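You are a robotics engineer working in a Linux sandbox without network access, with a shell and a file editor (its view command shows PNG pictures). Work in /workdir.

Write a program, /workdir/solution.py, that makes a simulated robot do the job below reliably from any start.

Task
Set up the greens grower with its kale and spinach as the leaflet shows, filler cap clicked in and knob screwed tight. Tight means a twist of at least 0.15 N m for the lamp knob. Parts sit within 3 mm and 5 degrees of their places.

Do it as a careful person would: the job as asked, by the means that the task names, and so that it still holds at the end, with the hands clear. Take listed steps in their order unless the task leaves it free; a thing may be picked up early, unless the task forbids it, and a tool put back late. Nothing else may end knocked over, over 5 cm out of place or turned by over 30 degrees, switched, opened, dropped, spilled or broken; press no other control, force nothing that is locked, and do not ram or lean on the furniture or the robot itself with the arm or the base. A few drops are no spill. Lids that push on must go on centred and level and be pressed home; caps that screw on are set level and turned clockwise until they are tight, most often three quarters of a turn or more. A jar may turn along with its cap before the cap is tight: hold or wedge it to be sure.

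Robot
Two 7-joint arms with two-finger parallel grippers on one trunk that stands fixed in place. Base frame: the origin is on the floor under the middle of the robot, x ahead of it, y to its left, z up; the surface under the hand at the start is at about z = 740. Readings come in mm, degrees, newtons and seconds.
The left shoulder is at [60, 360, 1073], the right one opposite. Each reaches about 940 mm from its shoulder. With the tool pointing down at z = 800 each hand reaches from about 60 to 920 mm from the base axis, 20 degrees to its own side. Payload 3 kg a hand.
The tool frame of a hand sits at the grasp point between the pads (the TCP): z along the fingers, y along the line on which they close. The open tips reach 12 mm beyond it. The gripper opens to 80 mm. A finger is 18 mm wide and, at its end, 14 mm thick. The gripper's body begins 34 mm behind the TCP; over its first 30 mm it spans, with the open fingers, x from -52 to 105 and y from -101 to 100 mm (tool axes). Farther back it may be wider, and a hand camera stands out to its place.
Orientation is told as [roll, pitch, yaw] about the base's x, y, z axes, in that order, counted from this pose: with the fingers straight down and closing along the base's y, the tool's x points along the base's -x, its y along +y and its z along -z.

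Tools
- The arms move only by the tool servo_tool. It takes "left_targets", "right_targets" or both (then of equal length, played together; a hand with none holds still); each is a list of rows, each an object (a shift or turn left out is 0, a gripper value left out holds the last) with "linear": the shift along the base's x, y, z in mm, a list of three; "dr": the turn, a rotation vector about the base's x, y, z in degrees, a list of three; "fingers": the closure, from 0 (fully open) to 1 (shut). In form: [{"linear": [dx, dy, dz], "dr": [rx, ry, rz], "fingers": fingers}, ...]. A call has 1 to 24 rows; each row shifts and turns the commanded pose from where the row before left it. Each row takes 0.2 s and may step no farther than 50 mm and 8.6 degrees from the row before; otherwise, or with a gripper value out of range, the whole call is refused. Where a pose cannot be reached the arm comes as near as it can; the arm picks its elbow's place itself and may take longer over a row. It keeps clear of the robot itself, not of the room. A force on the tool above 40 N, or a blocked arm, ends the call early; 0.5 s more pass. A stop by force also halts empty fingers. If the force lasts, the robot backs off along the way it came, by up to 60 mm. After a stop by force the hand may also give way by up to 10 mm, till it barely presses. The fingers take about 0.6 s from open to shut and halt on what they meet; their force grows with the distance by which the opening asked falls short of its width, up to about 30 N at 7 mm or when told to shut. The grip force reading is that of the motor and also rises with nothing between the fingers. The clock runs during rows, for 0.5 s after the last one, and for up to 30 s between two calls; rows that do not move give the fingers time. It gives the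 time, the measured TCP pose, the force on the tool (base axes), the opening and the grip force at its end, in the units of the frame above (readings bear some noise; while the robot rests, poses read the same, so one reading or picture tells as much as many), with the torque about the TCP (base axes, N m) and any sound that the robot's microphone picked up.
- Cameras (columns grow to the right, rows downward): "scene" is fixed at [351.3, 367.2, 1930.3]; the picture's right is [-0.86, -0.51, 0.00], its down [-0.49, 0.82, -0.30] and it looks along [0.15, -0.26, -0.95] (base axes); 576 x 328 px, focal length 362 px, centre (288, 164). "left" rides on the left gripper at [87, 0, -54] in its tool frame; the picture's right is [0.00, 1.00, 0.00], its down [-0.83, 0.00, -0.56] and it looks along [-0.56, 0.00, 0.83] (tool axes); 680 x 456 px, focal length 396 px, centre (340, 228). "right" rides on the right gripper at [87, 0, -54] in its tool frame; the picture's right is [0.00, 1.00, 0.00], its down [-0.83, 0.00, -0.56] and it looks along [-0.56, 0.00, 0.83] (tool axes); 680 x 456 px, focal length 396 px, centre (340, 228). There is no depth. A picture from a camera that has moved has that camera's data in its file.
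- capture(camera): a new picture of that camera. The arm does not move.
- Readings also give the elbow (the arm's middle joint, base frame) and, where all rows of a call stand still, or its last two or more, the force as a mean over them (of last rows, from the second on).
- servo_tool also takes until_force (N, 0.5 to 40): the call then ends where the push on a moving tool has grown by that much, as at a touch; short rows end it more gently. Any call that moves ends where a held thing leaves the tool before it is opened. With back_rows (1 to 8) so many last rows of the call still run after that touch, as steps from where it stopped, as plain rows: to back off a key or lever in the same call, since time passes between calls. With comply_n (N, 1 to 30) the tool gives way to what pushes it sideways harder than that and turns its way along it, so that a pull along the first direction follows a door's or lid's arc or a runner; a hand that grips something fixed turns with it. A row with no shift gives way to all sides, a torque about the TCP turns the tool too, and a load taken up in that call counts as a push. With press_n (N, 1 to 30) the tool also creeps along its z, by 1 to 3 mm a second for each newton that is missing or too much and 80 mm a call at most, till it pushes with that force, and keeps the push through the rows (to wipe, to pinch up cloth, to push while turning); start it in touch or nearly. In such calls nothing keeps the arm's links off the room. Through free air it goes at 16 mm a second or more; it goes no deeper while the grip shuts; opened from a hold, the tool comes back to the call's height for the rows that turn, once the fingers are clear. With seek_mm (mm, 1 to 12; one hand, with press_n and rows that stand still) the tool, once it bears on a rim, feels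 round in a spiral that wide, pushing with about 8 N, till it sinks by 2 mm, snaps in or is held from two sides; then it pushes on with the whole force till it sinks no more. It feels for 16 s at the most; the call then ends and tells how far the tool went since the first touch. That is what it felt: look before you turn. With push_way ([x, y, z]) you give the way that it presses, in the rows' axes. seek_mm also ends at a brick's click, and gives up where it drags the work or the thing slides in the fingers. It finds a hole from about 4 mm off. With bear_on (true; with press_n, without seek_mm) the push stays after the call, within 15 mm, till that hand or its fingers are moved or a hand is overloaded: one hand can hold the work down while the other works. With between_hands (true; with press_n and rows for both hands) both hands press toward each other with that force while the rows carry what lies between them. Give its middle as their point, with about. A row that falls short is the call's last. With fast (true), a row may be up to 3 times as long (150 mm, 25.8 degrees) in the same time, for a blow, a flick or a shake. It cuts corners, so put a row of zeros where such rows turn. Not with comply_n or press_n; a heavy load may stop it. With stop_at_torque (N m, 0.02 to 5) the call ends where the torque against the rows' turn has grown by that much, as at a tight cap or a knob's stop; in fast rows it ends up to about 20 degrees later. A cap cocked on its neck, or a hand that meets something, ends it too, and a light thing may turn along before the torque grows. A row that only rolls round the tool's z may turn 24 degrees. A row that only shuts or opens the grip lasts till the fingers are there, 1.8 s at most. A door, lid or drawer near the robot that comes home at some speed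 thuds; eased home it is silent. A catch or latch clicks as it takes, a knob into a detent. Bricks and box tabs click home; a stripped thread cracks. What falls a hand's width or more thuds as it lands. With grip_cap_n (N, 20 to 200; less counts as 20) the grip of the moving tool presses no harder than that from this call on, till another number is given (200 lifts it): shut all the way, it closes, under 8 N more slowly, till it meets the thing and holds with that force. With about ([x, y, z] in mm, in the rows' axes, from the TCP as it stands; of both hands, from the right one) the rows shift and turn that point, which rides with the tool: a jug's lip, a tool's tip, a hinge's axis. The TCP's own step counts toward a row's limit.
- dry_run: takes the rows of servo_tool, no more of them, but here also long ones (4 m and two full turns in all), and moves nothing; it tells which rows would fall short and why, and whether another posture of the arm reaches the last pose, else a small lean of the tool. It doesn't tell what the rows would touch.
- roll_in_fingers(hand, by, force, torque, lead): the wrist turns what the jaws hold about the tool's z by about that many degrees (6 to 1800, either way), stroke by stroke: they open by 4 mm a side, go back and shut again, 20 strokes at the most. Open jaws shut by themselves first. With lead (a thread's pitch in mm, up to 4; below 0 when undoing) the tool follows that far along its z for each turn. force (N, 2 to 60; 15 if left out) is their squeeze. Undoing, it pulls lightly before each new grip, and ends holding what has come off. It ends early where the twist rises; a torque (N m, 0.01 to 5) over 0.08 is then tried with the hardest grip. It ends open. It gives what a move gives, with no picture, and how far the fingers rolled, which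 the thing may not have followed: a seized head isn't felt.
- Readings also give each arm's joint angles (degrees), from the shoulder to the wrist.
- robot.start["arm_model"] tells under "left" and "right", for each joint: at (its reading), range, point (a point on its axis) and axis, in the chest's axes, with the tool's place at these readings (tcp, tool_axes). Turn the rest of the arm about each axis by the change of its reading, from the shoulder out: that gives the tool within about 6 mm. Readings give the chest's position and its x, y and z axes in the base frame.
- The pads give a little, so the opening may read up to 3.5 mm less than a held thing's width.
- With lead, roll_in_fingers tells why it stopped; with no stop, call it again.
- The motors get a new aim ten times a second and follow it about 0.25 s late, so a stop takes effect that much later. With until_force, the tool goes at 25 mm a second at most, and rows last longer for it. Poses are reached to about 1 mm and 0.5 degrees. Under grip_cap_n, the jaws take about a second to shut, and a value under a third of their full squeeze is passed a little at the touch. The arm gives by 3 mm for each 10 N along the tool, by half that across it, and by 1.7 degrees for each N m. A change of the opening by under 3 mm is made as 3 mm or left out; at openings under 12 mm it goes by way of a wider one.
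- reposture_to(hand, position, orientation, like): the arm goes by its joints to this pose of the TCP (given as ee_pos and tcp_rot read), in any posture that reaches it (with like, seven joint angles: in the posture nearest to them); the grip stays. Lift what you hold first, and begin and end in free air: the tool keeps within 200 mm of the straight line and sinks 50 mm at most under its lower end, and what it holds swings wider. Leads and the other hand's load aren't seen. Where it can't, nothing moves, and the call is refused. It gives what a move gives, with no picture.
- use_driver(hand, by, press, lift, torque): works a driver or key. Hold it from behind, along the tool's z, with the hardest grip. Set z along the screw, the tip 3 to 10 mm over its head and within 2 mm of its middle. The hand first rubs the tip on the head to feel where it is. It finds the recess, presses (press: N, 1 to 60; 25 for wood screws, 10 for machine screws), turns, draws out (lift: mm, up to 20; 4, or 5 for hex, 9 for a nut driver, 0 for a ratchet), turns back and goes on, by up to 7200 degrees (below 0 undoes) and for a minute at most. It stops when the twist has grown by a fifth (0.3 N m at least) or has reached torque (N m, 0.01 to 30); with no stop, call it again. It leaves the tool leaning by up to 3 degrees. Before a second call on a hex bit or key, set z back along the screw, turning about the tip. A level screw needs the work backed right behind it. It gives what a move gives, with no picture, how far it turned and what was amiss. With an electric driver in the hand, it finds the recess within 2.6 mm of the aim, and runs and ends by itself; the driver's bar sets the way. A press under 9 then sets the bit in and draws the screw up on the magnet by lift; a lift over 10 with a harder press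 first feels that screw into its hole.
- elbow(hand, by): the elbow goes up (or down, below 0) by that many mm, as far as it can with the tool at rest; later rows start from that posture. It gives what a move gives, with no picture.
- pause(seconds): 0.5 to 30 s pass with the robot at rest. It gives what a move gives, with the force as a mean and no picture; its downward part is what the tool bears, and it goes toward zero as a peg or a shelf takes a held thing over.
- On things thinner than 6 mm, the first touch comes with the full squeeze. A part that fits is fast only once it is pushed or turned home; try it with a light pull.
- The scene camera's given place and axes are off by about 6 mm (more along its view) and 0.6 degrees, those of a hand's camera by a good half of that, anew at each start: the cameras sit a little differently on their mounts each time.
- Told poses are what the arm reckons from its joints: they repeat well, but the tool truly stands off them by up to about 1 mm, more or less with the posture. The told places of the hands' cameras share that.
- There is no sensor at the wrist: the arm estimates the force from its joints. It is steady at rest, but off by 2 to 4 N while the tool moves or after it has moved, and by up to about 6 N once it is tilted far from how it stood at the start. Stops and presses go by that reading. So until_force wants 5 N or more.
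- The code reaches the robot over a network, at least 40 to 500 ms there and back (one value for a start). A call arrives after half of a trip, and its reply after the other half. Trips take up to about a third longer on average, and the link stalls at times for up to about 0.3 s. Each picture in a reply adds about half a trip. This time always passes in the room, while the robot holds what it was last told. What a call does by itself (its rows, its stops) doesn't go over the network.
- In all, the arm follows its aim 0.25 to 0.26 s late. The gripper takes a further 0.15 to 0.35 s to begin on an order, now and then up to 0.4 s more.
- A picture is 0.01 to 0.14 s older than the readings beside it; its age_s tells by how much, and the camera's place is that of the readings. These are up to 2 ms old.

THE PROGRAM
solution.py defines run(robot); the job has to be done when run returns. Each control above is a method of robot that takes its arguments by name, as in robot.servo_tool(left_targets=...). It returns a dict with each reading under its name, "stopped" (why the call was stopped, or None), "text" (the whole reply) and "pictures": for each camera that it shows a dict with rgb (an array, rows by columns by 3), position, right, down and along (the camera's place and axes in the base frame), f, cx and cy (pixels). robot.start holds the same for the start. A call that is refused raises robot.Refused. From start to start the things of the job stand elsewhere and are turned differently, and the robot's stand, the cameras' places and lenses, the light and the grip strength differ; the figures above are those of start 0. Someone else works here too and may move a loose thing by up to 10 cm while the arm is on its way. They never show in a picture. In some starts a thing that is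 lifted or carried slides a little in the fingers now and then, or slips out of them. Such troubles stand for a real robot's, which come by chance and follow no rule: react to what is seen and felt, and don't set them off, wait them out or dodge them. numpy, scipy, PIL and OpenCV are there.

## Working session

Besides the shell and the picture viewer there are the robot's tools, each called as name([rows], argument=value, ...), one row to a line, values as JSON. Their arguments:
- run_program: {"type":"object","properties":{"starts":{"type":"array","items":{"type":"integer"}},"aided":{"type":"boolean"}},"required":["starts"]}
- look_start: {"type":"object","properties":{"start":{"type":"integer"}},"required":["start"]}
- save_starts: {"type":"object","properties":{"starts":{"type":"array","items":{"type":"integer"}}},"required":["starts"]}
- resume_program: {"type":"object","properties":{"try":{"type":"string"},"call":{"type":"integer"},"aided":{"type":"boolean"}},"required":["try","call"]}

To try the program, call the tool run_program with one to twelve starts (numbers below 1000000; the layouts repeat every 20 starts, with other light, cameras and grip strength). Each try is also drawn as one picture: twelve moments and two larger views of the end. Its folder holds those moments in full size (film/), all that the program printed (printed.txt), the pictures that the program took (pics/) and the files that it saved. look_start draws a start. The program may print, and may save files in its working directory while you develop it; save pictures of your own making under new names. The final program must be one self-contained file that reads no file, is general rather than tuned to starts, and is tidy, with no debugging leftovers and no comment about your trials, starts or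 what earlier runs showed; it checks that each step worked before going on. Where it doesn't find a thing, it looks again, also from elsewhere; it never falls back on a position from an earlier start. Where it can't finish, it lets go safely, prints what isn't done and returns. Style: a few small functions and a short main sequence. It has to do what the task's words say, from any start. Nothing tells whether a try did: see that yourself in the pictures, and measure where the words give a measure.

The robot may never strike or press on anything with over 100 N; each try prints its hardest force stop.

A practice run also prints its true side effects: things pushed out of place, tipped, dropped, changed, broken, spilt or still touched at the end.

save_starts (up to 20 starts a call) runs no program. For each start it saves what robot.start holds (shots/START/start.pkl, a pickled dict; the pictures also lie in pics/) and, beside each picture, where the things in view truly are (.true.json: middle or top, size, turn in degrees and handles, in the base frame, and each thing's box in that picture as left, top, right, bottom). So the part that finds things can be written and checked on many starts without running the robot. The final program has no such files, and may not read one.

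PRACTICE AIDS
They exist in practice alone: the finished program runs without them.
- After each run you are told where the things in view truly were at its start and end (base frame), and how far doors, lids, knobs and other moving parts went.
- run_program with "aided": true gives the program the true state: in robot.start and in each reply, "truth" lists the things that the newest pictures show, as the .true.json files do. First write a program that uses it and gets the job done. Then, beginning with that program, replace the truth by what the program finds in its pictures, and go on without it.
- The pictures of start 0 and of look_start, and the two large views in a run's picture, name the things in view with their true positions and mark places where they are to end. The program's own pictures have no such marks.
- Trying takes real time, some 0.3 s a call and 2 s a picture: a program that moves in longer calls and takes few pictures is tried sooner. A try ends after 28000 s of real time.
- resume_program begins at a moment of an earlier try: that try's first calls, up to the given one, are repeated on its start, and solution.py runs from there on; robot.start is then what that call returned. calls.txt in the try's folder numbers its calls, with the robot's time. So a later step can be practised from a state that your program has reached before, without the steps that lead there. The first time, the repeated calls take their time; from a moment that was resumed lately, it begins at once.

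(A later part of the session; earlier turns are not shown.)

```bash
cd /workdir && cat src/3_vision.py
```

```text
# ---------------------------------------------------------------- pictures

def fingers(gap):
    """The two fingers in the tool frame."""
    tip = ((9, 0, 12), (9, 14, 12), (10, 0, -8), (10, 16, -8))
    shank = ((10, 2, -8), (10, 16, -8), (14, 14, -34), (14, 42, -34))
    return [Solid([(a * x, side * (gap / 2 + y), z) for a in (-1, 1) for x, y, z in part])
            for side in (-1, 1) for part in (tip, shank)]


class View:
    """A picture of a hand's camera; mount is that camera's correction, shared by all its views."""

    def __init__(self, picture, mount, tool, gap):
        self.rgb = picture["rgb"].astype(np.float32)
        axes = np.array([picture["right"], picture["down"], picture["along"]], float).T
        self.told = np.eye(4)
        self.told[:3, :3] = Rotation.from_matrix(axes).as_matrix()
        self.told[:3, 3] = picture["position"]
        self.f, self.centre = picture["f"], np.array([picture["cx"], picture["cy"]]) - 0.5
        self.mount, self.colours = mount, None
        self.screens = [(tool, finger) for finger in fingers(gap)]
        self.clear = self.past_fingers()

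    @property
    def camera(self):
        return self.told @ motion(self.mount)

    def project(self, points):
        local = apply(inv(self.camera), points)
        return local[..., :2] / np.maximum(local[..., 2:], 1) * self.f + self.centre

    def frames(self, pixels, margin=4):
        return ((pixels > margin) & (pixels < np.array(self.rgb.shape[1::-1]) - 1 - margin)).all(-1)

    def shows(self, point):
        pixel = self.project(point)
        return self.frames(pixel, 20) and self.clear[int(pixel[1]), int(pixel[0])] > 0

    def sample(self, image, pixels, kind=cv2.INTER_LINEAR):
        pixels = pixels.astype(np.float32)
        return cv2.remap(image, pixels[..., 0], pixels[..., 1], kind, borderMode=cv2.BORDER_REPLICATE)

    def past_fingers(self):
        """1 where the picture shows the room and not the fingers."""
        covered = np.zeros(self.rgb.shape[:2], np.uint8)
        for tool, finger in self.screens:
            outline = self.project(apply(tool, finger.corners)).astype(np.int32)
            cv2.fillConvexPoly(covered, cv2.convexHull(outline), 1)
        return 1 - cv2.dilate(covered, np.ones((45, 45), np.uint8)).astype(np.float32)

    def colour(self, name):
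        """How much each pixel has that colour, from 0 to 1."""
        self.colours = self.colours or classify(self.rgb)
        return self.colours[name]


def ramp(value, zero, one):
    return np.clip((value - zero) / (one - zero), 0, 1)


def classify(rgb):
    """Maps of the parts' colours, with the wooden table as the reference for light and cast."""
    some = rgb[::4, ::4].reshape(-1, 3)
    wood = some[(some[:, 0] > some[:, 1]) & (some[:, 1] > 1.12 * some[:, 2]) & (some[:, 0] > 100)]
    gain = np.array([190, 165, 130]) / np.median(wood, 0) if len(wood) > 0.05 * len(some) else np.ones(3)
    r, g, b = cv2.split(np.log(cv2.GaussianBlur(rgb, (0, 0), 0.7) * gain.astype(np.float32) + 8))
    warm, cool, light = r - g, b - g, np.maximum(np.maximum(r, g), b) - np.log(198.0).item()
    disc = cv2.getStructuringElement(cv2.MORPH_ELLIPSE, (9, 9))
    return {
        "white": ramp(b - r, -0.26, -0.16) * ramp(b - r, 0.3, 0.18) * ramp(abs(warm + cool), 0.3, 0.2)
        * ramp(light, -0.9, -0.7),
        "wood": ramp(b - r, -0.2, -0.28) * ramp(cool, -0.5, -0.4) * ramp(abs(warm - 0.15), 0.15, 0.1)
        * ramp(light, -0.5, -0.35),
        "mat": ramp(b - r, 0.15, 0.25) * ramp(b - r, 0.75, 0.62),
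        "green": ramp(warm, -0.05, -0.15) * ramp(cool, -0.05, -0.15),
        "purple": ramp(warm, 0.15, 0.3) * ramp(cool, 0.05, 0.2),
        "blue": ramp(b - r, 0.62, 0.85),
        "yellow": ramp(cool, -0.55, -0.8) * ramp(warm, -0.1, 0.0),
        "red": ramp(warm, 0.6, 0.85) * ramp(b - r, -0.45, -0.65),
        "soil": ramp(warm, 0.08, 0.18) * ramp(light, -2.1, -1.8),
        "dark": ramp(light, -0.52, -0.75) * ramp(b - r, 0.27, 0.14),
        "ring": ramp(cv2.morphologyEx(b, cv2.MORPH_TOPHAT, disc), 0.04, 0.14) * ramp(light, -0.7, -0.4)
        * ramp(b - r, -0.3, -0.2),
    }


# ---------------------------------------------------------------- measuring a part by its edges

def spread(loop, view):
    """Points along a closed loop, a few pixels apart, and their outward normals in the picture."""
    pixels = view.project(loop)
    sides = np.roll(pixels, -1, 0) - pixels
    ends = np.cumsum(length(sides))
    count = int(np.clip(ends[-1] / 3, 8, 120))
    at = (np.arange(count) + 0.5) * ends[-1] / count
    side = np.searchsorted(ends, at)
    left = ((ends[side] - at) / length(sides[side]))[:, None]
    sense = np.sign(cv2.contourArea(pixels.astype(np.float32), True))
    normals = sides[side, ::-1] * [sense, -sense] / length(sides[side])[:, None]
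    return loop[side] * left + np.roll(loop, -1, 0)[side] * (1 - left), normals


def visible_edges(thing, view, others):
    """The thing's edges that nothing hides: points, normals in the picture and tones."""
    shape, eye = thing.shape, view.camera[:3, 3]
    own_eye, own = apply(inv(thing.pose), eye), inv(thing.pose)
    loops = [(apply(thing.pose, loop), tone, None) for loop, tone in shape.marks
             if (abs(own_eye[2]) > length(own_eye) / 5 if shape is DOME else own_eye[2] > loop[0, 2])]
    for solid, tone in zip(shape.solids, shape.tones):
        corners = apply(thing.pose, solid.corners)
        hull = cv2.convexHull(view.project(corners).astype(np.float32), returnPoints=False)
        loops.append((corners[hull[:, 0]], tone, solid))
    screens = [(inv(T), s, 2.5) for T, s in view.screens]
    screens += [(inv(o.pose), s, 0.5) for o in others if o is not thing and o.shape is not DOME
                and in_line(eye, thing, o) for s in o.shape.solids]
    found = [np.zeros((0, 8))]
    for loop, tone, source in loops:
        points, normals = spread(loop, view)
        keep = view.frames(view.project(points))
        for solid in shape.solids if shape is not DOME else ():
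            if solid is not source:
                grow, beyond = (-0.3, 1.0) if source is None else (0.7, np.inf)
                keep &= ~solid.cuts(own_eye, apply(own, points), grow, beyond)
        found.append(np.c_[points, normals, np.tile(tone, (len(points), 1))][keep])
    found = np.vstack(found)
    for to_local, solid, grow in screens:
        found = found[~solid.cuts(apply(to_local, eye), apply(to_local, found[:, :3]), grow)]
    return found[:, :3], found[:, 3:5], found[:, 5:]


def in_line(eye, thing, other):
    way = (thing.middle - eye) / length(thing.middle - eye)
    return length(np.cross(other.middle - eye, way)) < (thing.shape.size + other.shape.size) / 2


def edge_offsets(view, pixels, normals, tones, reach):
    """How many pixels farther out each edge really lies; NaN where there is none."""
    steps = np.arange(-reach - 1.5, reach + 1.6, 0.5)
    line = pixels[:, None] + normals[:, None] * steps[:, None]
    across = (normals[:, ::-1] * [1, -1])[:, None]
    profile = sum(view.sample(view.rgb, line + k * across, cv2.INTER_CUBIC) for k in (-1, 0, 1)) / 3
    change = profile[:, :-2] - profile[:, 2:]
    fall = np.where(tones.any(1)[:, None], (change * tones[:, None]).sum(-1), length(change) / 2)
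    before, here, after, steps = fall[:, :-2], fall[:, 1:-1], fall[:, 2:], steps[2:-2]
    merit = np.where((here >= before) & (here > after) & (here > 6), here, 0) * np.exp(-(steps / reach) ** 2)
    best = np.arange(len(merit)), merit.argmax(1)
    bend = np.minimum(before[best] - 2 * here[best] + after[best], -1e-6)
    return np.where(merit[best] > 0, steps[best[1]] + (before[best] - after[best]) / bend / 4, np.nan)


def edge_equations(thing, view, others, reach):
    """The edges' offsets and how they change with a motion of the thing and of the camera."""
    points, normals, tones = visible_edges(thing, view, others)
    if not len(points):
        return np.zeros(0), np.zeros((0, 6)), np.zeros((0, 6))
    offsets = edge_offsets(view, view.project(points), normals, tones, reach)
    camera = view.camera
    local = apply(inv(camera), points)
    slope = np.c_[normals, -(normals * local[:, :2]).sum(1) / local[:, 2]] * view.f / local[:, 2:]
    world = slope @ camera[:3, :3].T
    return (offsets, np.c_[world, np.radians(np.cross(points - thing.middle, world))],
            -np.c_[slope, np.radians(np.cross(local, slope))])


def robust_step(offsets, slopes, weights, drift, doubt, scale):
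    """The least-squares step that heeds the prior and passes over stray edges."""
    good = ~np.isnan(offsets)
    offsets, slopes, step = offsets[good], slopes[good], np.zeros(len(doubt))
    for _ in range(5):
        weighted = slopes.T * weights[good] / (1 + ((offsets - slopes @ step) / scale) ** 2)
        step = np.linalg.solve(weighted @ slopes + np.diag(doubt ** -2), weighted @ offsets - drift / doubt ** 2)
    return step


def fit(things, views, doubt, others=(), reaches=(6, 4, 2.5, 2), axes=np.eye(3), calibrate=False):
    """Moves the things till their edges lie on those in the pictures.

    doubt is how far each may be off along and about the given axes. With calibrate, the
    camera's mount is corrected as well.
    """
    count = len(things)
    doubt = np.r_[np.tile(np.array(doubt, float), count), ([5] * 3 + [0.5] * 3) * calibrate]
    drift = np.r_[np.zeros(6 * count), views[0].mount if calibrate else []]
    frame = np.kron(np.eye(2), axes)
    for reach in reaches:
        offsets, slopes, owner = [], [], []
        for (i, thing), view in itertools.product(enumerate(things), views):
            off, by_thing, by_camera = edge_equations(thing, view, others, reach)
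            rows = np.zeros((len(off), 6 * count + 6))
            rows[:, 6 * i:6 * i + 6], rows[:, -6:] = by_thing @ frame, by_camera
            offsets.append(off), slopes.append(rows[:, :len(doubt)]), owner.append(np.full(len(off), i))
        weights = np.concatenate([np.full(len(off), 12 / (len(off) + 20)) for off in offsets])
        offsets, slopes, owner = np.concatenate(offsets), np.vstack(slopes), np.concatenate(owner)
        step = robust_step(offsets, slopes, weights, drift, doubt, reach / 3)
        drift += step
        for i, thing in enumerate(things):
            middle, mine = thing.middle, owner == i
            allowed = np.maximum(1.2, thing.shape.rough * length(slopes[mine, 6 * i:6 * i + 3]))
            thing.pose = shifted(motion(frame @ step[6 * i:6 * i + 6]) @ shifted(thing.pose, -middle), middle)
            thing.support = (abs(offsets - slopes @ step)[mine] < allowed).sum() / max(mine.sum(), 15)
        if calibrate:
            views[0].mount += step[-6:]


# ---------------------------------------------------------------- finding parts on the table

CELL = 3.0
LEVELS = TABLE + np.arange(3, 90, 6)
FALLEN_LEANS = (0, 25, 50, 78, 90, 115, 145, 180)


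def from_above(view, colour, low, cells, z, cell=CELL):
    """Where a patch of the level z shows that colour, and where it is in view at all."""
    lens = np.array([[view.f, 0, view.centre[0]], [0, view.f, view.centre[1]], [0, 0, 1]])
    plane = np.array([[0, cell, low[0]], [cell, 0, low[1]], [0, 0, z], [0, 0, 1]])
    warp = lens @ inv(view.camera)[:3] @ plane
    return np.array([cv2.warpPerspective(image, warp, (int(cells[1]), int(cells[0])),
                                         flags=cv2.INTER_LINEAR | cv2.WARP_INVERSE_MAP)
                     for image in (view.colour(colour).astype(np.float32) * view.clear, view.clear)])


def colour_level(views, colour, low, cells, z, cell=CELL):
    """The share of the views that show the colour, over a patch of the level z."""
    votes, seen = sum(from_above(view, colour, low, cells, z, cell) for view in views)
    return votes / np.maximum(seen, 1.3)


def resting(shape, lean, under, floor):
    """The shape with its middle over the origin, leaning towards its own heading under."""
    T = pose(pitch=lean) @ pose(yaw=-under)
    T = shifted(T, -apply(T, shape.middle))
    return shifted(T, UP * (floor - apply(T, shape.corners)[:, 2].min()))


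def resting_poses(shape, fallen):
    """The ways in which the shape may lie; a fallen one lies any way up."""
    for lean in FALLEN_LEANS if fallen and shape.size < 150 else shape.leans:
        span = 360 if lean % 180 else 360 / (shape.turns or 360)
        for under in (0, 90) if shape is PUMP and lean % 180 else (0,):
            for yaw in np.arange(0, span, 4 if shape.size > 150 else 15):
                yield pose(yaw=yaw) @ resting(shape, lean, under, (TABLE + MAT) / 2)


def stencil(shape, T, radius):
    """Cells in the posed shape and cells just beside it, as (level, x, y)."""
    heights = apply(T, np.vstack([s.corners for s in shape.bulk]))[:, 2]
    levels = np.flatnonzero((LEVELS >= heights.min()) & (LEVELS <= heights.max()))
    cells = np.random.default_rng(0).integers([levels[0], -radius, -radius],
                                              [levels[-1] + 1, radius + 1, radius + 1], (8000, 3))
    points = apply(inv(T), np.c_[cells[:, 1:] * CELL, LEVELS[cells[:, 0]]])
    distance = np.min([s.distance(points) for s in shape.bulk], axis=0)
    return [chosen[:120] + [0, radius, radius]
            for chosen in (cells[distance <= 0], cells[(distance > 4) & (distance < 9)])]


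@functools.cache
def stencils(shape, radius, fallen):
    return [(T, stencil(shape, T, radius)) for T in resting_poses(shape, fallen)]


def guesses(shape, views, zone, count, fallen):
    """Rough poses at which the shape's colour fills it and stops at its sides, best first."""
    radius = int(shape.size / 2 / CELL) + 3
    low, rise = np.array(zone[0], float), zone[2]
    nx, ny = size = ((zone[1] - low) / CELL).astype(int)
    volume = [colour_level(views, shape.colour, low - radius * CELL, size + 2 * radius, z + rise)
              for z in LEVELS]
    peaks = []
    for T, both in stencils(shape, radius, fallen):
        inside, beside = (sum(volume[k][i:i + nx, j:j + ny] for k, i, j in cells) / max(len(cells), 1)
                          for cells in both)
        score = inside - 0.7 * beside
        for i, j in np.argwhere((score > 0.2) & (score == cv2.dilate(score, np.ones((9, 9))))):
            peaks.append((score[i, j], shifted(T, [*low + CELL * np.array([i, j]), rise])))
    best = []
    for _, T in sorted(peaks, key=lambda peak: -peak[0]):
        new = Thing(shape, T)
        if len(best) == count:
            break
        if not any(length(new.middle - old.middle) < shape.size / 3 and difference(new, old) < 40 for old in best):
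            best.append(new)
    return best


def difference(a, b):
    """The angle between two things of one shape."""
    return length(turn_between(a.pose, b.pose)) if a.shape.turns else tilt(inv(a.pose) @ b.pose)


def colour_share(thing, views, colour=None, points=None):
    """How much of the thing, or of the given points on it, shows that colour."""
    if points is None:
        points = thing.shape.probes if thing.shape is not DOME else circle(20.4, 3)
    shown = seen = 0.0
    for view in views:
        pixels = view.project(apply(thing.pose, points))[None]
        clear = view.sample(view.clear, pixels) * view.frames(pixels)
        shown += (view.sample(view.colour(colour or thing.shape.colour), pixels) * clear).sum()
        seen += clear.sum()
    return shown / max(seen, len(points) / 4)


def overlap(a, b):
    """How deep a reaches into b."""
    if length(a.middle - b.middle) > (a.shape.size + b.shape.size) / 2:
        return -np.inf
    return -b.shape.distance(apply(inv(b.pose) @ a.pose, a.shape.skin)).min()


def centre(thing, views, others):
    """Finds where along its length a long thing fits best."""
    along = np.eye(3)[np.ptp(thing.shape.corners, axis=0).argmax()]
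    tries = [Thing(thing.shape, thing.pose @ pose(*along * by)) for by in (0, -12, 12, -24, 24)]
    for one in tries:
        fit([one], views, (6, 6, 2, 0.3, 0.3, 3), others, reaches=(8, 6, 4, 3, 2))
    thing.pose = max(tries, key=lambda one: one.support).pose


def settle(thing, views, others, askew):
    """Measures a loose thing again, upright on the table or a mat if that is how it seems to stand."""
    if tilt(thing.pose) < askew and thing.bottom < MAT + 10:
        floor = min((TABLE, MAT), key=lambda z: abs(z - thing.bottom))
        thing.pose = pose(*thing.middle[:2], yaw=heading(thing.pose[:3, 0])) @ pose(*-thing.shape.middle)
        thing.pose[2, 3] += floor - thing.bottom
        fit([thing], views, (3, 3, 0.5, 0.05, 0.05, 3), others, reaches=(3, 2))
    else:
        fit([thing], views, (3, 3, 2, 3, 3, 3), others, reaches=(3, 2))


def merit(thing, views):
    return thing.support * colour_share(thing, views)


def greenness(plug, views):
    leaves = grid_in((-10, -10, 54), (10, 10, 64), 3)
    return colour_share(plug, views, "green", leaves) - colour_share(plug, views, "purple", leaves)


def clash(a, b):
    """Whether two things would reach into each other; the deck has holes, so it doesn't count."""
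    return DECK not in (a.shape, b.shape) and max(overlap(a, b), overlap(b, a)) > 4


def end_for_end(thing):
    """The thing turned over, with its main body in the same place."""
    z = thing.shape.solids[0].corners[:, 2]
    return Thing(thing.shape, thing.pose @ pose(z=z.min() + z.max(), roll=180))


def upside_down(thing, views):
    """Whether the marks of the underside show at the end that is taken for the top."""
    def evidence(one):
        mark = Thing(UNDERSIDES[one.shape], one.pose @ pose(roll=180))
        facing = [v for v in views if tilt_of(apply(inv(mark.pose), v.camera[:3, 3])) < 65 and v.shows(mark.middle)]
        if facing:
            fit([mark], facing, (0.7, 0.7, 0.7, 0.1, 0.1, 0.1), reaches=(4, 3, 2))
        note("   end", one.shape.name, len(facing), round(mark.support, 2))
        return mark.support if facing else 0.4

    return thing.shape in UNDERSIDES and evidence(end_for_end(thing)) > evidence(thing)


def candidates(shape, views, zone, known, count, fallen):
    """Fitted guesses at where a thing of that shape lies in the zone, each with its rating."""
    large = shape.size > 150
    for guess in guesses(shape, views, zone, count, fallen) if views else ():
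        if not any(t.shape is shape and length(t.middle - guess.middle) < 10 for t in known):
            for wobble in (0.3 if large else 1, 15 if fallen else 8)[:1 + (fallen or not large)]:
                thing = Thing(shape, guess.pose)
                fit([thing], views, (8, 8, 4, wobble, wobble, max(10, wobble)), known,
                    reaches=(16, 12, 8, 6, 4, 3, 2) if large else (8, 6, 4, 3, 2))
                yield merit(thing, views) - 0.04 * (wobble > 1), thing


def best_of(rated, wanted, views, known):
    """The best candidates that don't get in each other's way, as many of each shape as are wanted."""
    found = []
    for rating, thing in sorted(rated, key=lambda pair: -pair[0]):
        room = sum(t.shape is thing.shape for t in found) < wanted[thing.shape]
        if rating > 0.3 and room and not any(clash(thing, t) for t in [*found, *known]):
            found.append(thing)
    for thing in found:
        if thing.shape.size > 150:
            centre(thing, views, [t for t in [*found, *known] if t is not thing])
        settle(thing, views, [*found, *known], 2.5 if thing.shape.size > 150 else 8)
        if thing.shape is PLUG:
            thing.greenness = greenness(thing, views)
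    return found


def find(wanted, views, zone, known=()):
    """The things that lie in the zone as they are laid out; wanted gives the number of each shape.

    A zone is two corners on the table and how high above it the things may lie.
    """
    rated = [pair for shape, count in wanted.items()
             for pair in candidates(shape, views, zone, known, (3 * count + 5) * len(shape.leans), False)]
    return best_of(rated, wanted, views, known)


def find_fallen(scene, wanted, views, zones, tries):
    """The things that lie any way up in the zones, and neither float nor sink into the table."""
    rated, top = [], cv2.dilate(scene.obstacles(), disc(4))
    ground = cv2.erode(scene.ground, disc(10))
    for (shape, count), zone in itertools.product(wanted.items(), zones):
        for rating, thing in candidates(shape, views, zone, scene.things, tries * count, True):
            skin = apply(thing.pose, shape.skin)
            sunk, afloat = (ground[cells(skin)] - skin[:, 2]).max(), (skin[:, 2] - top[cells(skin)]).min()
            rated.append((rating - 0.03 * max(0, sunk - 1.5) - 0.01 * max(0, afloat - 4), thing))
    found = best_of(rated, wanted, views, scene.things)
    for thing in found:
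        if upside_down(thing, views):
            thing.pose = end_for_end(thing).pose
    return found


def zone_around(point, reach, rise=0):
    return point[:2] - reach, point[:2] + reach, rise
```

```bash
cd /workdir && cat src/4_scene.py src/5_hand.py
```

```text
# ---------------------------------------------------------------- what is where

MAP_LOW, MAP_CELLS, MAP_CELL = np.array([100.0, -800.0]), np.array([500, 850]), 2.0
MAP = MAP_LOW + MAP_CELL * np.moveaxis(np.indices(MAP_CELLS), 0, -1)


def disc(radius):
    return cv2.getStructuringElement(cv2.MORPH_ELLIPSE, (int(radius / MAP_CELL) * 2 + 1,) * 2)


def cells(points):
    """The map's cells under these points."""
    index = np.clip(np.round((points[..., :2] - MAP_LOW) / MAP_CELL).astype(int), 0, MAP_CELLS - 1)
    return index[..., 0], index[..., 1]


def heights(things):
    """A map of the tops of these things."""
    top = np.zeros(MAP_CELLS, np.float32)
    for thing in things:
        for solid in thing.shape.solids:
            patch = tuple(slice(c.min(), c.max() + 1) for c in cells(apply(thing.pose, solid.corners)))
            top[patch] = np.maximum(top[patch], solid.top(thing.pose, MAP[patch]))
    return top


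def tidy(mask, fill, keep):
    """The mask with small gaps filled and small patches left out."""
    mask = cv2.morphologyEx(mask.astype(np.uint8), cv2.MORPH_CLOSE, disc(fill))
    return cv2.morphologyEx(mask, cv2.MORPH_OPEN, disc(keep)) > 0


def room_in(mask):
    """How far each cell of the mask is from its border."""
    return MAP_CELL * cv2.distanceTransform(mask.astype(np.uint8), cv2.DIST_L2, 5)


class Scene:
    def __init__(self):
        self.loose, self.grower = [], []
        self.wood, self.mat, self.white, self.leaflet = np.zeros((4, *MAP_CELLS), bool)
        self.ground = np.full(MAP_CELLS, TABLE, np.float32)
        self.highest = TABLE + 90     # up to where something may stand

    @property
    def things(self):
        return self.loose + self.grower

    @property
    def top(self):
        return max([self.highest] + [t.top for t in self.things])

    def fitted(self, shape):
        return next((t for t in self.grower if t.shape is shape), None)

    @property
    def base(self):
        """The part by which the grower is best seen."""
        return self.fitted(DECK) or self.fitted(TANK)

    def chart(self, views):
        """Adds to the maps of the table, the mats and the leaflet, which leans away from the robot."""
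        def shown(colour, z):
            return np.max([from_above(v, colour, MAP_LOW, MAP_CELLS, z, MAP_CELL)[0] for v in views], 0) > 0.6

        self.wood |= tidy(shown("wood", TABLE) | (heights(self.things) > 0), 16, 4)
        self.mat |= tidy(shown("mat", MAT), 30, 20)
        self.white |= shown("white", TABLE)
        taken = cv2.dilate(heights(self.things), disc(12)) > 0
        self.leaflet = tidy(self.white & ~self.wood & ~self.mat & ~taken, 6, 30)
        slope = TABLE + np.minimum(300, 30 + 4 * MAP_CELL * np.cumsum(self.leaflet, axis=0))
        self.ground = np.select([self.leaflet, self.mat], [slope, MAT], TABLE).astype(np.float32)

    def obstacles(self, but=()):
        return np.maximum(self.ground, heights([t for t in self.things if t not in but]))

    def bare(self, but=()):
        """Where the table itself is free."""
        return self.wood & (self.obstacles(but) <= TABLE)

    def strike_off(self, thing):
        (self.loose if thing in self.loose else self.grower).remove(thing)

    def shift_grower(self, change):
        for thing in self.grower:
            thing.pose = change @ thing.pose


# ---------------------------------------------------------------- the arms

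HAND_BODY = [
    Solid([(a * x, b * 102, z) for a in (-1, 1) for b in (-1, 1) for x, z in ((24, -32), (33, -48), (33, -105))]),
    box((-54, -30), (-18, 18), (-80, -36)), box((72, 107), (-17, 17), (-77, -34)),
    box((30, 80), (-9, 9), (-92, -53)), lathe((50, -105), (90, -120), (90, -160), (60, -260))]
HAND_SKIN = np.vstack([solid.skin(step) for solid, step in zip(HAND_BODY, (10, 10, 8, 10, 18))])
LENS, SIGHT = np.array([[87, 0, -54], [-0.56, 0, 0.83]])
MARGINS, CROWDING = (0, 2, 4, 8), np.array([150, 40, 15])


def spins(axes, degrees):
    """Rotation matrices about one axis, for many angles."""
    return Rotation.from_rotvec(np.outer(degrees, axes), degrees=True).as_matrix()


class Hand:
    def __init__(self, robot, side, scene):
        self.robot, self.side, self.scene, self.reply = robot, side, scene, robot.start
        self.sign = 1 if side == "left" else -1
        self.model = {k: np.array(v, float) for k, v in robot.start["arm_model"][side].items()}
        self.chest = np.array(robot.start["chest position"], float)
        self.shoulder = self.chest + self.model["point"][0]
        self.mount = np.zeros(6)
        self.aim = self.pose
        self.other = None        # the other hand
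        self.load = None         # the thing in the fingers, posed in the tool frame
        self.width = 0           # of what the fingers are to hold
        self.source = None       # where the load was taken from
        self.heard = ""

    def reading(self, name):
        return np.array(self.reply[f"{self.side}_{name}"], float)

    @property
    def pose(self):
        return pose(*self.reading("ee_pos"), *self.reading("tcp_rot")) @ DOWN

    @property
    def gap(self):
        return float(self.reading("finger_gap"))

    def call(self, control, **arguments):
        """Uses one of the robot's controls; returns why it stopped, if it did."""
        try:
            self.reply = control(**arguments)
        except self.robot.Refused as refusal:
            raise Mishap(f"the robot refused: {refusal}") from None
        self.heard += self.reply["text"].partition("heard")[2]
        if self.load and (self.gap < self.width - 5 or "left the tool" in str(self.reply["stopped"])):
            name, self.load, self.aim = self.load.shape.name, None, self.pose
            raise Mishap(f"the {name} slipped out")
        return self.reply["stopped"]

    def forward(self, joints):
        """The tool's places, axes and Jacobians for many sets of joint angles."""
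        m = self.model
        R, t = np.tile(np.eye(3), (len(joints), 1, 1)), np.tile(self.chest, (len(joints), 1))
        points, axes = [], []
        for axis, point, angles in zip(m["axis"], m["point"], (joints - m["at"]).T):
            points.append(R @ point + t), axes.append(R @ axis)
            R = R @ spins(axis, angles)
            t = points[-1] - R @ point
        tip, points, axes = R @ m["tcp"] + t, np.stack(points, 1), np.stack(axes, 1)
        jacobian = np.concatenate([np.cross(axes, tip[:, None] - points) / 300, axes], 2)
        return tip, R @ m["tool_axes"].T, jacobian.transpose(0, 2, 1)

    def postures(self, poses):
        """Elbow-up joint angles for each pose, and how awkward they are (inf if out of reach)."""
        goals = np.repeat(np.array(poses), 3, axis=0)
        low, high = self.model["range"].T + [[8], [-8]]
        joints = np.tile([0.0, 15, 0, 120, 0, 60, 0], (len(goals), 1))
        joints[:, 0] = -self.sign * heading((goals[:, :3, 3] - self.shoulder).T)
        joints[:, 6] = np.tile([-150, -45, 60], len(poses))
        for _ in range(40):
            tip, R, J = self.forward(joints)
            error = np.c_[(goals[:, :3, 3] - tip) / 300,
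                          Rotation.from_matrix(goals[:, :3, :3] @ R.transpose(0, 2, 1)).as_rotvec()]
            relax = (-np.radians(joints) * [0, 0, 0.4, 0, 0.05, 0, 0])[..., None]
            Jt = J.transpose(0, 2, 1)
            step = relax + Jt @ np.linalg.solve(J @ Jt + 1e-4 * np.eye(6), error[..., None] - J @ relax)
            step = np.degrees(step[..., 0])
            joints = np.clip(joints + step / np.maximum(1, abs(step).max(1, keepdims=True) / 25), low, high)
        cramped = np.maximum(0, 25 - np.minimum(joints - low, high - joints)).sum(1)
        cost = abs(joints) @ [0, 0, 1, 0, 0.2, 0, 0.1] + 2 * cramped
        cost = np.where(length(error) < 3e-3, cost, np.inf).reshape(-1, 3)
        return joints.reshape(-1, 3, 7)[np.arange(len(cost)), cost.argmin(1)], cost.min(1)

    def cruising_height(self, tool, load=None):
        """The height at which the hand and its load pass over all the parts."""
        points = np.vstack([HAND_SKIN, [0, 0, 30]] + ([apply(load.pose, load.shape.corners)] if load else []))
        return self.scene.top + 60 - (points @ tool[2, :3]).min()

    def costs(self, poses, gap, but=(), load=None):
        """How ill each tool pose suits: inf if it is out of reach or the hand would touch something."""
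        top = self.scene.obstacles(but) + 1
        skin = np.vstack([HAND_SKIN] + [finger.skin(4) for finger in fingers(gap)])
        points = np.array([apply(T, skin) for T in poses])
        under = cells(points)
        tight = np.array([(points[..., 2] < cv2.dilate(top, disc(m))[under]).any(1) for m in MARGINS])
        cost = np.where(tight[0], np.inf, CROWDING @ tight[1:])
        free = np.flatnonzero(~tight[0])
        if len(free):
            low = [poses[i] for i in free]
            high = [shifted(T, UP * max(60, self.cruising_height(T, load) - T[2, 3])) for T in low]
            cost[free] += self.postures(low + high)[1].reshape(2, -1).max(0)
        return cost

    def swing(self, goal):
        """Goes through free air by the joints."""
        joints, cost = self.postures([goal])
        if np.isinf(cost[0]):
            raise Mishap("a pose is out of reach")
        angles = Rotation.from_matrix((goal @ DOWN)[:3, :3]).as_euler("xyz", degrees=True)
        stopped = self.call(self.robot.reposture_to, hand=self.side, position=goal[:3, 3].tolist(),
                            orientation=angles.tolist(), like=joints[0].tolist())
        self.aim = self.pose if stopped else goal
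        if stopped:
            raise Mishap(stopped)

    def servo(self, rows, **options):
        return self.call(self.robot.servo_tool, **{f"{self.side}_targets": rows}, **options)

    def move(self, goal, step=40, **options):
        """Goes straight to the goal; returns why it stopped short, if it did."""
        shift, turn = goal[:3, 3] - self.aim[:3, 3], turn_between(self.aim, goal)
        count = int(max(length(shift) / step, length(turn) / 8)) + 1
        row = {"linear": (shift / count).tolist(), "dr": (turn / count).tolist()}
        for done in range(0, count, 24):
            stopped = self.servo([row] * min(24, count - done), **options)
            if stopped:
                self.aim = self.pose
                return stopped
        self.aim = goal
        return None

    def go(self, goal, step=40, **options):
        stopped = self.move(goal, step, **options)
        if stopped:
            raise Mishap(stopped)

    def lift(self, by, step=40):
        self.go(shifted(self.aim, UP * by), step)

    def cruise(self, goal):
        """Up above everything and across till it is over the goal."""
        here, there = (self.cruising_height(T, self.load) for T in (self.aim, goal))
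        if self.aim[2, 3] < here - 2:
            self.lift(here - self.aim[2, 3])
        self.swing(shifted(goal, UP * max(0, there - goal[2, 3])))

    def park(self):
        goal = pose(380, 540 * self.sign, 1060) @ DOWN
        if length((self.aim - goal)[:3, 3]) > 20:
            self.cruise(goal)

    def travel(self, goal):
        """Goes to above the goal, once the other hand, if it is idle, is out of the way."""
        if not self.other.load:
            self.other.park()
        self.cruise(goal)

    def open(self, gap):
        self.load = None
        self.servo([{"fingers": float(np.clip(1 - gap / 80, 0, 1))}])

    def shut(self, force=200):
        self.servo([{"fingers": 1.0}, {}], grip_cap_n=force)

    def press(self, force, seconds=0.6, **options):
        """Pushes straight down with that force."""
        self.servo([{}] * int(seconds / 0.2 + 0.5), press_n=force, push_way=[0, 0, -1], **options)
        self.aim = self.pose

    def look(self):
        picture = self.robot.capture(camera=self.side)["pictures"][self.side]
        return View(picture, self.mount, self.pose, self.gap)

    def eyeing(self, point, distance, yaw, pitch):
        """The tool pose, above everything, at which its camera looks at the point from at least that far."""
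        tool = pose(pitch=pitch, yaw=yaw) @ DOWN
        lens, sight = apply(tool, [LENS, SIGHT])
        distance = max(distance, (point[2] - lens[2] - self.cruising_height(tool)) / sight[2])
        return shifted(tool, point - lens - distance * sight)
```

```bash
cd /workdir && cat src/6_survey.py src/7_handling.py
```

```text
# ---------------------------------------------------------------- looking over the table

KIT = {"left": Counter({DECK: 1, POST: 1, LAMP: 1}),
       "right": Counter({PUMP: 1, BASKET: 4, PLUG: 4, DOME: 4, GAUGE: 1, CAP: 1, KNOB: 1})}
ZONE = {"left": ((280, -220), (940, 760), 0), "right": ((240, -620), (980, 320), 0)}
WHOLE_TABLE = ((170, -620), (980, 800), 0)
LEDGES = (14, 62, 76, 92, 114, 201, 216)     # heights at which a part may come to lie on the grower
# Rounds of sights: the point looked at, the camera's distance, and the tool's yaw and pitch.
SIGHTS = {
    "left": [[(640, 400, 450, 0, 10), (640, 100, 440, 0, 15), (400, 120, 420, 0, 22),
              (640, 200, 440, -90, 8), (640, 350, 440, 80, 8)],
             [(600, 560, 400, 20, 10), (560, 450, 400, -70, 10), (700, 520, 380, 70, 15), (520, 250, 420, 0, 0),
              (380, 450, 420, 100, 10), (380, 400, 420, -120, 10)]],
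    "right": [[(500, -210, 430, 0, 15), (720, -210, 400, 0, 22), (600, -100, 430, -90, 8),
               (600, -290, 430, 90, 8), (740, -240, 380, -60, 0), (740, -200, 380, 60, 0)],
              [(560, 20, 400, 30, 10), (700, -440, 380, -20, 10), (480, -400, 400, 60, 5),
               (760, -20, 380, 0, 0), (400, -100, 400, -60, 5), (450, 150, 400, 40, 10),
               (340, -200, 420, 120, 10)]]}


def view_from(hand, goal):
    """A list with the view from that tool pose; it is empty if the arm doesn't get there."""
    try:
        hand.travel(goal)
    except Mishap:
        return []
    if hand.gap < 70:
        hand.open(80)
    return [hand.look()]


def views_of(hand, sights):
    goals = [hand.eyeing([x, y, TABLE + 30], *rest) for x, y, *rest in sights]
    return [view for goal, cost in zip(goals, hand.postures(goals)[1]) if cost < np.inf
            for view in view_from(hand, goal)]


def views_around(hand, point, count=3, distance=290, pitch=0, hindrance=lambda goal: 0):
    """So many views of the point from different sides, as far as they are within reach."""
    yaws, views = np.arange(0, 360, 15), []
    goals = [hand.eyeing(point, distance, yaw, pitch) for yaw in yaws]
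    cost = hand.postures(goals)[1] + [hindrance(goal) for goal in goals]
    while len(views) < count and cost.min() < np.inf:
        best = cost.argmin()
        taken = view_from(hand, goals[best])
        cost[np.cos(np.radians(yaws - yaws[best])) > (0.3 if taken else 0.9)] = np.inf
        views += taken
    return views


def watch(hand, point):
    """Two views by the other hand's camera of what this hand holds over the point."""
    body = [(hand.pose, solid) for solid in HAND_BODY + fingers(hand.gap)]
    arm = np.linspace(hand.pose[:3, 3], apply(hand.pose, [0, 0, -400]), 5)

    def hindrance(goal):
        lens = apply(inv(hand.pose) @ goal, LENS)
        hidden = any(solid.cuts(lens, apply(inv(hand.pose), [point]), 10)[0] for _, solid in body)
        room = length(arm - apply(goal, [0, 0, -120])).min()
        if hidden or room < 170:
            return np.inf
        return 5 * max(0, 330 - room) + length(goal[:3, 3] - hand.other.shoulder) / 10

    views = views_around(hand.other, point, 2, 400, -8, hindrance)
    for view in views:
        view.screens += body
    hand.other.park()
    return views


def borne_out(thing, views, others):
    """Whether the views agree that the thing is where it is thought to be."""
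    showing = [view for view in views if view.shows(thing.middle)]
    if len(showing) < 2:
        return True
    seen = Thing(thing.shape, thing.pose)
    fit([seen], showing, (1.5, 1.5, 0.5, 0.5, 0.5, 2), [t for t in others if t is not thing], reaches=(5, 3, 2))
    return merit(seen, showing) > 0.25


def inspect(hand, thing):
    """Measures from close by a thing that may lie any way up; strikes it off if it isn't there."""
    scene = hand.scene
    views = views_around(hand, thing.middle, pitch=8)
    if len(views) < 3:
        views += views_around(hand.other, thing.middle, pitch=8)
    scene.strike_off(thing)
    zones = [zone_around(thing.middle, 20 + thing.shape.size / 2, max(0, thing.bottom - MAT))]
    found = find_fallen(scene, {thing.shape: 1}, views, zones, 10 if thing.shape.size > 150 else 50)
    scene.loose += found
    note("inspect", brief(thing), [brief(t, views) for t in found])


def missing(hand):
    return KIT[hand.side] - Counter(t.shape for t in hand.scene.things)


def take_stock(hand, views, rounds_done):
    """Looks for this hand's missing parts, wherever they may have fallen, in more and more views."""
    scene = hand.scene
    rounds = [(eye, sights) for eye in (hand, hand.other) for sights in SIGHTS[eye.side]]
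    zones = [WHOLE_TABLE] + [zone_around(scene.base.middle, 170, rise) for rise in LEDGES
                             if TABLE + rise < max(t.top for t in scene.grower) + 5]
    for eye, sights in [(hand, [])] + rounds[rounds_done:]:
        if not missing(hand):
            return
        views = views + (views_of(eye, sights) if sights else [])
        found = find_fallen(scene, missing(hand), views, zones, 10)
        note("stock", [brief(t, views) for t in found])
        scene.loose += found
        scene.chart(views)
        for thing in found:
            inspect(hand, thing)


def add_parts(hand, views):
    """Adds those of this hand's parts that the views show laid out."""
    scene = hand.scene
    found = find(missing(hand), views, ZONE[hand.side], scene.things)
    note("parts", [brief(t, views) for t in found])
    scene.loose += found
    scene.chart(views)


def calibrate(things, views):
    """Corrects the camera by the tank on the table and the deck on its mat."""
    for thing in things:
        thing.pose = levelled(thing.pose, TABLE if thing.shape is TANK else MAT + 12)
    fit(things, views, (8, 8, 0.1, 0.1, 0.1, 5), things, reaches=(14, 10, 8, 6, 4, 3, 2, 2), calibrate=True)


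def survey_left(hand):
    """Finds the tank and the large parts, and corrects the left camera by them."""
    scene, views = hand.scene, []
    for sights in SIGHTS["left"]:
        views += views_of(hand, sights)
        for _ in range(2):
            found = find({TANK: 1, DECK: 1}, views, ZONE["left"])
            calibrate(found, views)
        if len(found) == 2:
            break
    else:
        raise Mishap("the tank and the deck are not both in sight")
    tank, deck = sorted(found, key=lambda t: t.shape is DECK)
    views += views_around(hand, tank.middle)
    calibrate(found, views)
    scene.grower, scene.loose = [tank], [deck]
    add_parts(hand, views)
    note("left mount", hand.mount.round(2), tank.pose[:3, 3].round(1), round(heading(tank.pose[:3, 0])), tank.support)
    return views


def survey_right(hand):
    """Corrects the right camera by the tank, and finds the small parts."""
    scene = hand.scene
    views = views_around(hand, scene.base.middle) + views_of(hand, SIGHTS["right"][0])
    calibrate([scene.base], views)
    if scene.base.support < 0.6:
        hand.mount[:] = 0
        calibrate([scene.base], find_grower(hand) + views)
    add_parts(hand, views)
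    note("right mount", hand.mount.round(2), scene.base.pose[:3, 3].round(1), scene.base.support)
    return views


def see_grower(scene, views, doubt, load=None):
    """Measures the grower where it is thought to be; tells whether it is there."""
    base = scene.base
    seen = Thing(base.shape, levelled(base.pose, TABLE if base.shape is TANK else TABLE + 75))
    others = [t for t in scene.things if t.shape is not TANK and t is not base] + ([load] if load else [])
    fit([seen], views, (doubt, doubt, 0.5, 0.1, 0.1, doubt / 2), others, reaches=(12, 8, 5, 3, 2))
    if seen.support > 0.5:
        scene.shift_grower(seen.pose @ inv(base.pose))
    return seen.support > 0.5


def see_fitted(scene, thing, views, load=None):
    """Measures a part of the grower within the play that it has there; tells whether it is there."""
    play = {POST: (1, 1, 0.4, 0.6, 0.6, 0.1), LAMP: (2, 2, 0.6, 1, 1, 2)}
    seen = Thing(thing.shape, thing.pose)
    others = [t for t in scene.things if t is not thing] + ([load] if load else [])
    fit([seen], views, play.get(thing.shape, (1, 1, 0.4, 0.05, 0.05, 0.5)), others, reaches=(10, 7, 5, 3, 2))
    if seen.support > 0.5:
        thing.pose = seen.pose
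    return seen.support > 0.5


def find_grower(hand):
    """Looks at the grower from two sides, and searches for it if it has been moved; returns the views."""
    scene, base = hand.scene, hand.scene.base
    views = views_around(hand, base.middle, 2, 300)
    for distance, pitch in ((420, 10), (460, 0)):
        if see_grower(scene, views, 4):
            break
        views += views_around(hand, base.middle, 3, distance, pitch)
        for found in find({base.shape: 1}, views, zone_around(base.middle, 240, base.bottom - TABLE)):
            if found.support > 0.5:
                scene.shift_grower(levelled(found.pose, base.pose[2, 3]) @ inv(base.pose))
    return views


# ---------------------------------------------------------------- taking and putting down

@dataclass
class Grip:
    top: tuple            # where the tool's centre goes when it comes from above, in the part's frame
    side: float = None    # the height on its axis at which it is taken when it lies
    yaws: tuple = (0,)    # 0 closes along the part's y
    force: float = 200
    stands: tuple = (0, 14, 27)     # leans from which it rights itself when let go


GRIPS = {
    TANK: Grip((0, -58, 58)), DECK: Grip((0, -34, 14), yaws=(0, 180)), LAMP: Grip((0, 0, 25.5), yaws=(0, 180)),
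    PUMP: Grip((0, 0, 35), 22, yaws=(90,)), POST: Grip((0, 0, 152), 128), BASKET: Grip((0, 0, 56), 42, stands=(0,)),
    PLUG: Grip((0, 0, 49), 41, force=20, stands=(0,)), DOME: Grip((0, 0, 16), 20, force=20),
    GAUGE: Grip((0, 0, 70), 64), CAP: Grip((0, 0, 21.5), 17), KNOB: Grip((0, 0, 17), 14)}
SLACK = 10     # how much wider than a part the fingers open


@dataclass
class Plan:
    cost: float = np.inf
    thing: Thing = None
    start: np.ndarray = None     # the thing's pose, turned to suit the grasp
    grasp: np.ndarray = None     # the tool in the thing's frame
    goal: np.ndarray = None      # the thing's pose at the end
    short: float = 0             # how far above the goal the fingers have to let go
    rough: bool = False          # whether the thing may turn as the fingers shut


def alike(shape, T, round_turns=36):
    """The poses that look the same as T."""
    return [T @ pose(yaw=a) for a in np.arange(0, 360, 360 / (shape.turns or round_turns))]


def width_at(shape, grasp):
    """How wide the shape is between the fingers."""
    x, y, z = apply(inv(grasp), shape.skin).T
    return 2 * abs(y[(abs(x) < 8) & (abs(y) < 40) & (abs(z) < 10)]).max(initial=0)


def underside(thing):
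    """The heading, in the thing's own frame, of the side on which it lies."""
    under = heading(-thing.pose[2, :3])
    return round(under / 90) * 90 if thing.shape.turns else under


def grasps_from_above(thing):
    grip = GRIPS[thing.shape]
    return [(shifted(pose(*grip.top, yaw=yaw, pitch=lean), UP * rise) @ DOWN, 3 * abs(lean))
            for lean, rise in ((0, 0), (14, 1.5), (-14, 1.5), (26, 2.5), (-26, 2.5)) for yaw in grip.yaws]


def grasps_from_the_side(thing):
    """Grasps with the fingers closing level across a thing that doesn't stand upright."""
    shape, slope = thing.shape, tilt(thing.pose)
    side = pose(z=GRIPS[shape].side if slope < 125 else shape.middle[2], yaw=underside(thing))
    return [(shifted(side @ pose(pitch=-lean), thing.pose[2, :3] * rise) @ pose(yaw=yaw) @ DOWN,
             abs(lean - slope / 2) + 4 * rise)
            for lean in slope - np.array([54, 45, 34, 24, 12, 0, -20])
            for rise in (2.5, 5, 7.5, 10, 12.5) for yaw in (0, 180)]


def rough_grasps(thing):
    """Grasps from every side, which squeeze the thing square but serve to carry it clear."""
    for yaw, lean in itertools.product(range(0, 360, 15), (0, 25, -25)):
        tool = pose(*thing.middle, yaw=yaw, pitch=lean) @ DOWN
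        width = width_at(thing.shape, inv(thing.pose) @ tool)
        for rise in (3, 8, 17):
            grasp = inv(thing.pose) @ shifted(tool, UP * rise)
            if width < 60 and width_at(thing.shape, grasp) > 0.97 * width:
                yield grasp, 3 * width + 2 * rise + abs(lean)


def ways_to_hold(thing, rough):
    """The thing's like poses, and grasps in its frame with how awkward they are, the best first."""
    shape, starts = thing.shape, alike(thing.shape, thing.pose)
    if rough:
        starts, grasps = [thing.pose], rough_grasps(thing)
    elif thing.lying and GRIPS[shape].side:
        starts, grasps = [T for T in starts if length(T[2] - thing.pose[2]) < 0.15], grasps_from_the_side(thing)
    else:
        grasps = grasps_from_above(thing)
    grasps = [(grasp, awkward) for grasp, awkward in grasps
              if shape.distance(apply(grasp, HAND_SKIN)).min() > 4 and width_at(shape, grasp) > 9]
    return starts, sorted(grasps, key=lambda pair: pair[1])


def plan(hand, thing, goals, shorts=(0,), level=False, rough=False):
    """The handiest way to take the thing to one of the goals; with level, only with the tool along its axis."""
    best = Plan()
    starts, grasps = ways_to_hold(thing, rough)
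    for grasp, awkward in grasps:
        if awkward >= best.cost or level and grasp[2, 2] > -0.99:
            break
        gap = width_at(thing.shape, grasp) + SLACK
        take = awkward + hand.costs([T @ grasp for T in starts], gap, [thing])
        for short in shorts:
            if take.min() + short < best.cost:
                put = short + hand.costs([shifted(T, UP * short) @ grasp for T in goals], gap, [thing],
                                         Thing(thing.shape, inv(grasp)))
                if take.min() + put.min() < best.cost:
                    best = Plan(take.min() + put.min(), thing, starts[take.argmin()], grasp,
                                goals[put.argmin()], short, rough)
    return best


def see_part(hand, thing):
    """Measures a loose thing from close by; one that isn't there is struck off."""
    view, wobble = hand.look(), 0.2 if tilt(thing.pose) < 3 else 2
    fit([thing], [view], (4, 4, 0.6, wobble, wobble, 4), hand.scene.things, reaches=(12, 8, 5, 3, 2))
    if thing.support < 0.45 or merit(thing, [view]) < 0.2:
        if thing.shape is not TANK:
            hand.scene.strike_off(thing)
        raise Mishap(f"the {thing.shape.name} is not where it was")
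    if upside_down(thing, [view]):
        thing.pose = end_for_end(thing).pose
        raise Mishap(f"the {thing.shape.name} lies the other way up")
    if thing.shape is PLUG:
        before, thing.greenness = thing.greenness, greenness(thing, [view]) + thing.greenness / 4
        if before * thing.greenness < 0:
            raise Mishap("the plug is of the other kind")


def release(hand, rise=40):
    hand.open(hand.width + SLACK)
    hand.lift(rise, step=15)


def seize(hand, thing, grasp, rough=False):
    """Comes down on the thing, looking at it on the way, and shuts the fingers on it."""
    over = shifted(thing.pose @ grasp, UP * 60)
    hand.travel(over)
    hand.width = width_at(thing.shape, grasp)
    hand.open(hand.width + SLACK)
    hand.go(over)
    see_part(hand, thing)
    goal = thing.pose @ grasp
    hand.go(shifted(goal, UP * 30))
    if hand.move(goal, step=6, until_force=8):
        if hand.pose[2, 3] > goal[2, 3] + 4:
            raise Mishap(f"the fingers touched something above the {thing.shape.name}")
        hand.lift(2)
    hand.shut(GRIPS[thing.shape].force)
    if not (8 if rough else max(hand.width - 5, 1.5)) < hand.gap < hand.width + 2.5:
        release(hand)
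        raise Mishap(f"the fingers missed the {thing.shape.name}")
    hand.width = hand.gap


def pick(hand, way):
    thing = way.thing
    thing.pose = way.start
    seize(hand, thing, way.grasp, way.rough)
    held = inv(hand.pose) @ thing.pose
    held[1, 3] -= apply(held, way.grasp[:3, 3])[1]
    hand.scene.strike_off(thing)
    hand.load, hand.source = Thing(thing.shape, held, greenness=thing.greenness), thing.pose
    hand.lift(30, step=12)


def see_load(hand, views):
    """Measures how the load sits in the fingers, in which it may have slid or turned."""
    shape, tool, best = hand.load.shape, hand.pose, (0.35, hand.pose @ hand.load.pose)
    droop = 2 if shape in (DECK, LAMP) else 0.5
    slips = [(slid, 0) for slid in (0, 3, 7, 11, 15)] + list(itertools.product((0, 6, 12), (-8, 8, -18, 18)))
    for slid, turned in slips:
        load = Thing(shape, shifted(tool @ pose(pitch=turned) @ hand.load.pose, -UP * slid))
        deep = 2.5 if slid or turned else 0.3 * len(views) ** 2
        doubt = (2.5, 1, deep, droop, 5, 1) if turned else (1.5, 1, deep, droop, 0.5 * len(views), 0.7)
        fit([load], views, doubt, hand.scene.grower, reaches=(12, 8, 5, 3.5), axes=tool[:3, :3])
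        rating = load.support - 0.1 * bool(slid or turned) - 0.1 * bool(turned)
        if rating > best[0]:
            best = rating, load.pose
            if slid or turned: note("SLID?", shape.name, slid, turned, round(rating, 2))
        if best[0] > 0.8:
            break
    hand.load.pose = inv(tool) @ best[1]
    return Thing(shape, best[1])


def tool_for(hand, goal):
    """The tool pose that puts the load at the goal."""
    return goal @ inv(hand.load.pose)


def put_down(hand, goal):
    hand.travel(tool_for(hand, goal))
    if tilt(hand.load.pose) > 150:
        see_load(hand, [hand.look()])
    hand.go(shifted(tool_for(hand, goal), UP * 25))
    hand.move(shifted(tool_for(hand, goal), -UP), step=4, until_force=5)
    thing = Thing(hand.load.shape, goal, greenness=hand.load.greenness)
    hand.scene.loose.append(thing)
    release(hand)
    return thing


def free_spots(hand, thing, owner):
    """Roomy spots on the table that both this hand and the thing's owner reach."""
    room = np.minimum(room_in(hand.scene.bare([thing])), thing.shape.size / 2 + 90)
    handy = room - abs(length(MAP - owner.shoulder[:2]) - 560) / 5 - length(MAP - thing.middle[:2]) / 50
    handy[(room < thing.shape.size / 2 + 15) | (abs(length(MAP - hand.shoulder[:2]) - 570) > 190)] = -np.inf
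    for _ in range(3):
        if handy.max() > -np.inf:
            spot = MAP[np.unravel_index(handy.argmax(), handy.shape)]
            handy[length(MAP - spot) < 100] = -np.inf
            yield spot


def set_aside(hand, thing, owner, lean, rough):
    """Lays the thing, at that lean, where its owner takes it easily; tells whether it could."""
    rest = resting(thing.shape, lean, underside(thing), TABLE)
    for spot in free_spots(hand, thing, owner):
        yaws = heading(owner.shoulder[:2] - spot) + (np.arange(-60, 61, 20) if lean > 45 else np.arange(0, 360, 20))
        way = plan(hand, thing, [pose(*spot, yaw=yaw) @ rest for yaw in yaws], (0, 3), rough=rough)
        if way.cost < np.inf:
            note("aside", hand.side, thing.shape.name, round(tilt(thing.pose)), "to", round(lean), rough, spot)
            pick(hand, way)
            inspect(owner, put_down(hand, shifted(way.goal, UP * way.short)))
            return True
    return False


def tidy_up(thing, owner):
    """Stands the thing up on a free spot, or else lays it there; tells whether either hand could."""
    if thing.shape in (GAUGE, POST):
        leans = [max(thing.shape.leans)]
    elif tilt(thing.pose) > 125:
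        leans = [90, 105]
    else:
        leans = GRIPS[thing.shape].stands + (90,) * int(thing.lying)
    ways = [(lean, False) for lean in leans] + [(tilt(thing.pose) * thing.lying, True)]
    return any(set_aside(hand, thing, owner, *way) for hand in (owner, owner.other) for way in ways)


def make_way(hand, thing):
    """Puts the thing, or else a neighbour that hems it in, somewhere better."""
    near = [t for t in hand.scene.loose if length(t.middle - thing.middle) < 60 + t.shape.size / 2]
    near.sort(key=lambda t: length(t.middle - thing.middle))
    if not any(tidy_up(t, hand if t.shape in KIT[hand.side] else hand.other) for t in near):
        raise Mishap(f"there is no way to take the {thing.shape.name}")
```

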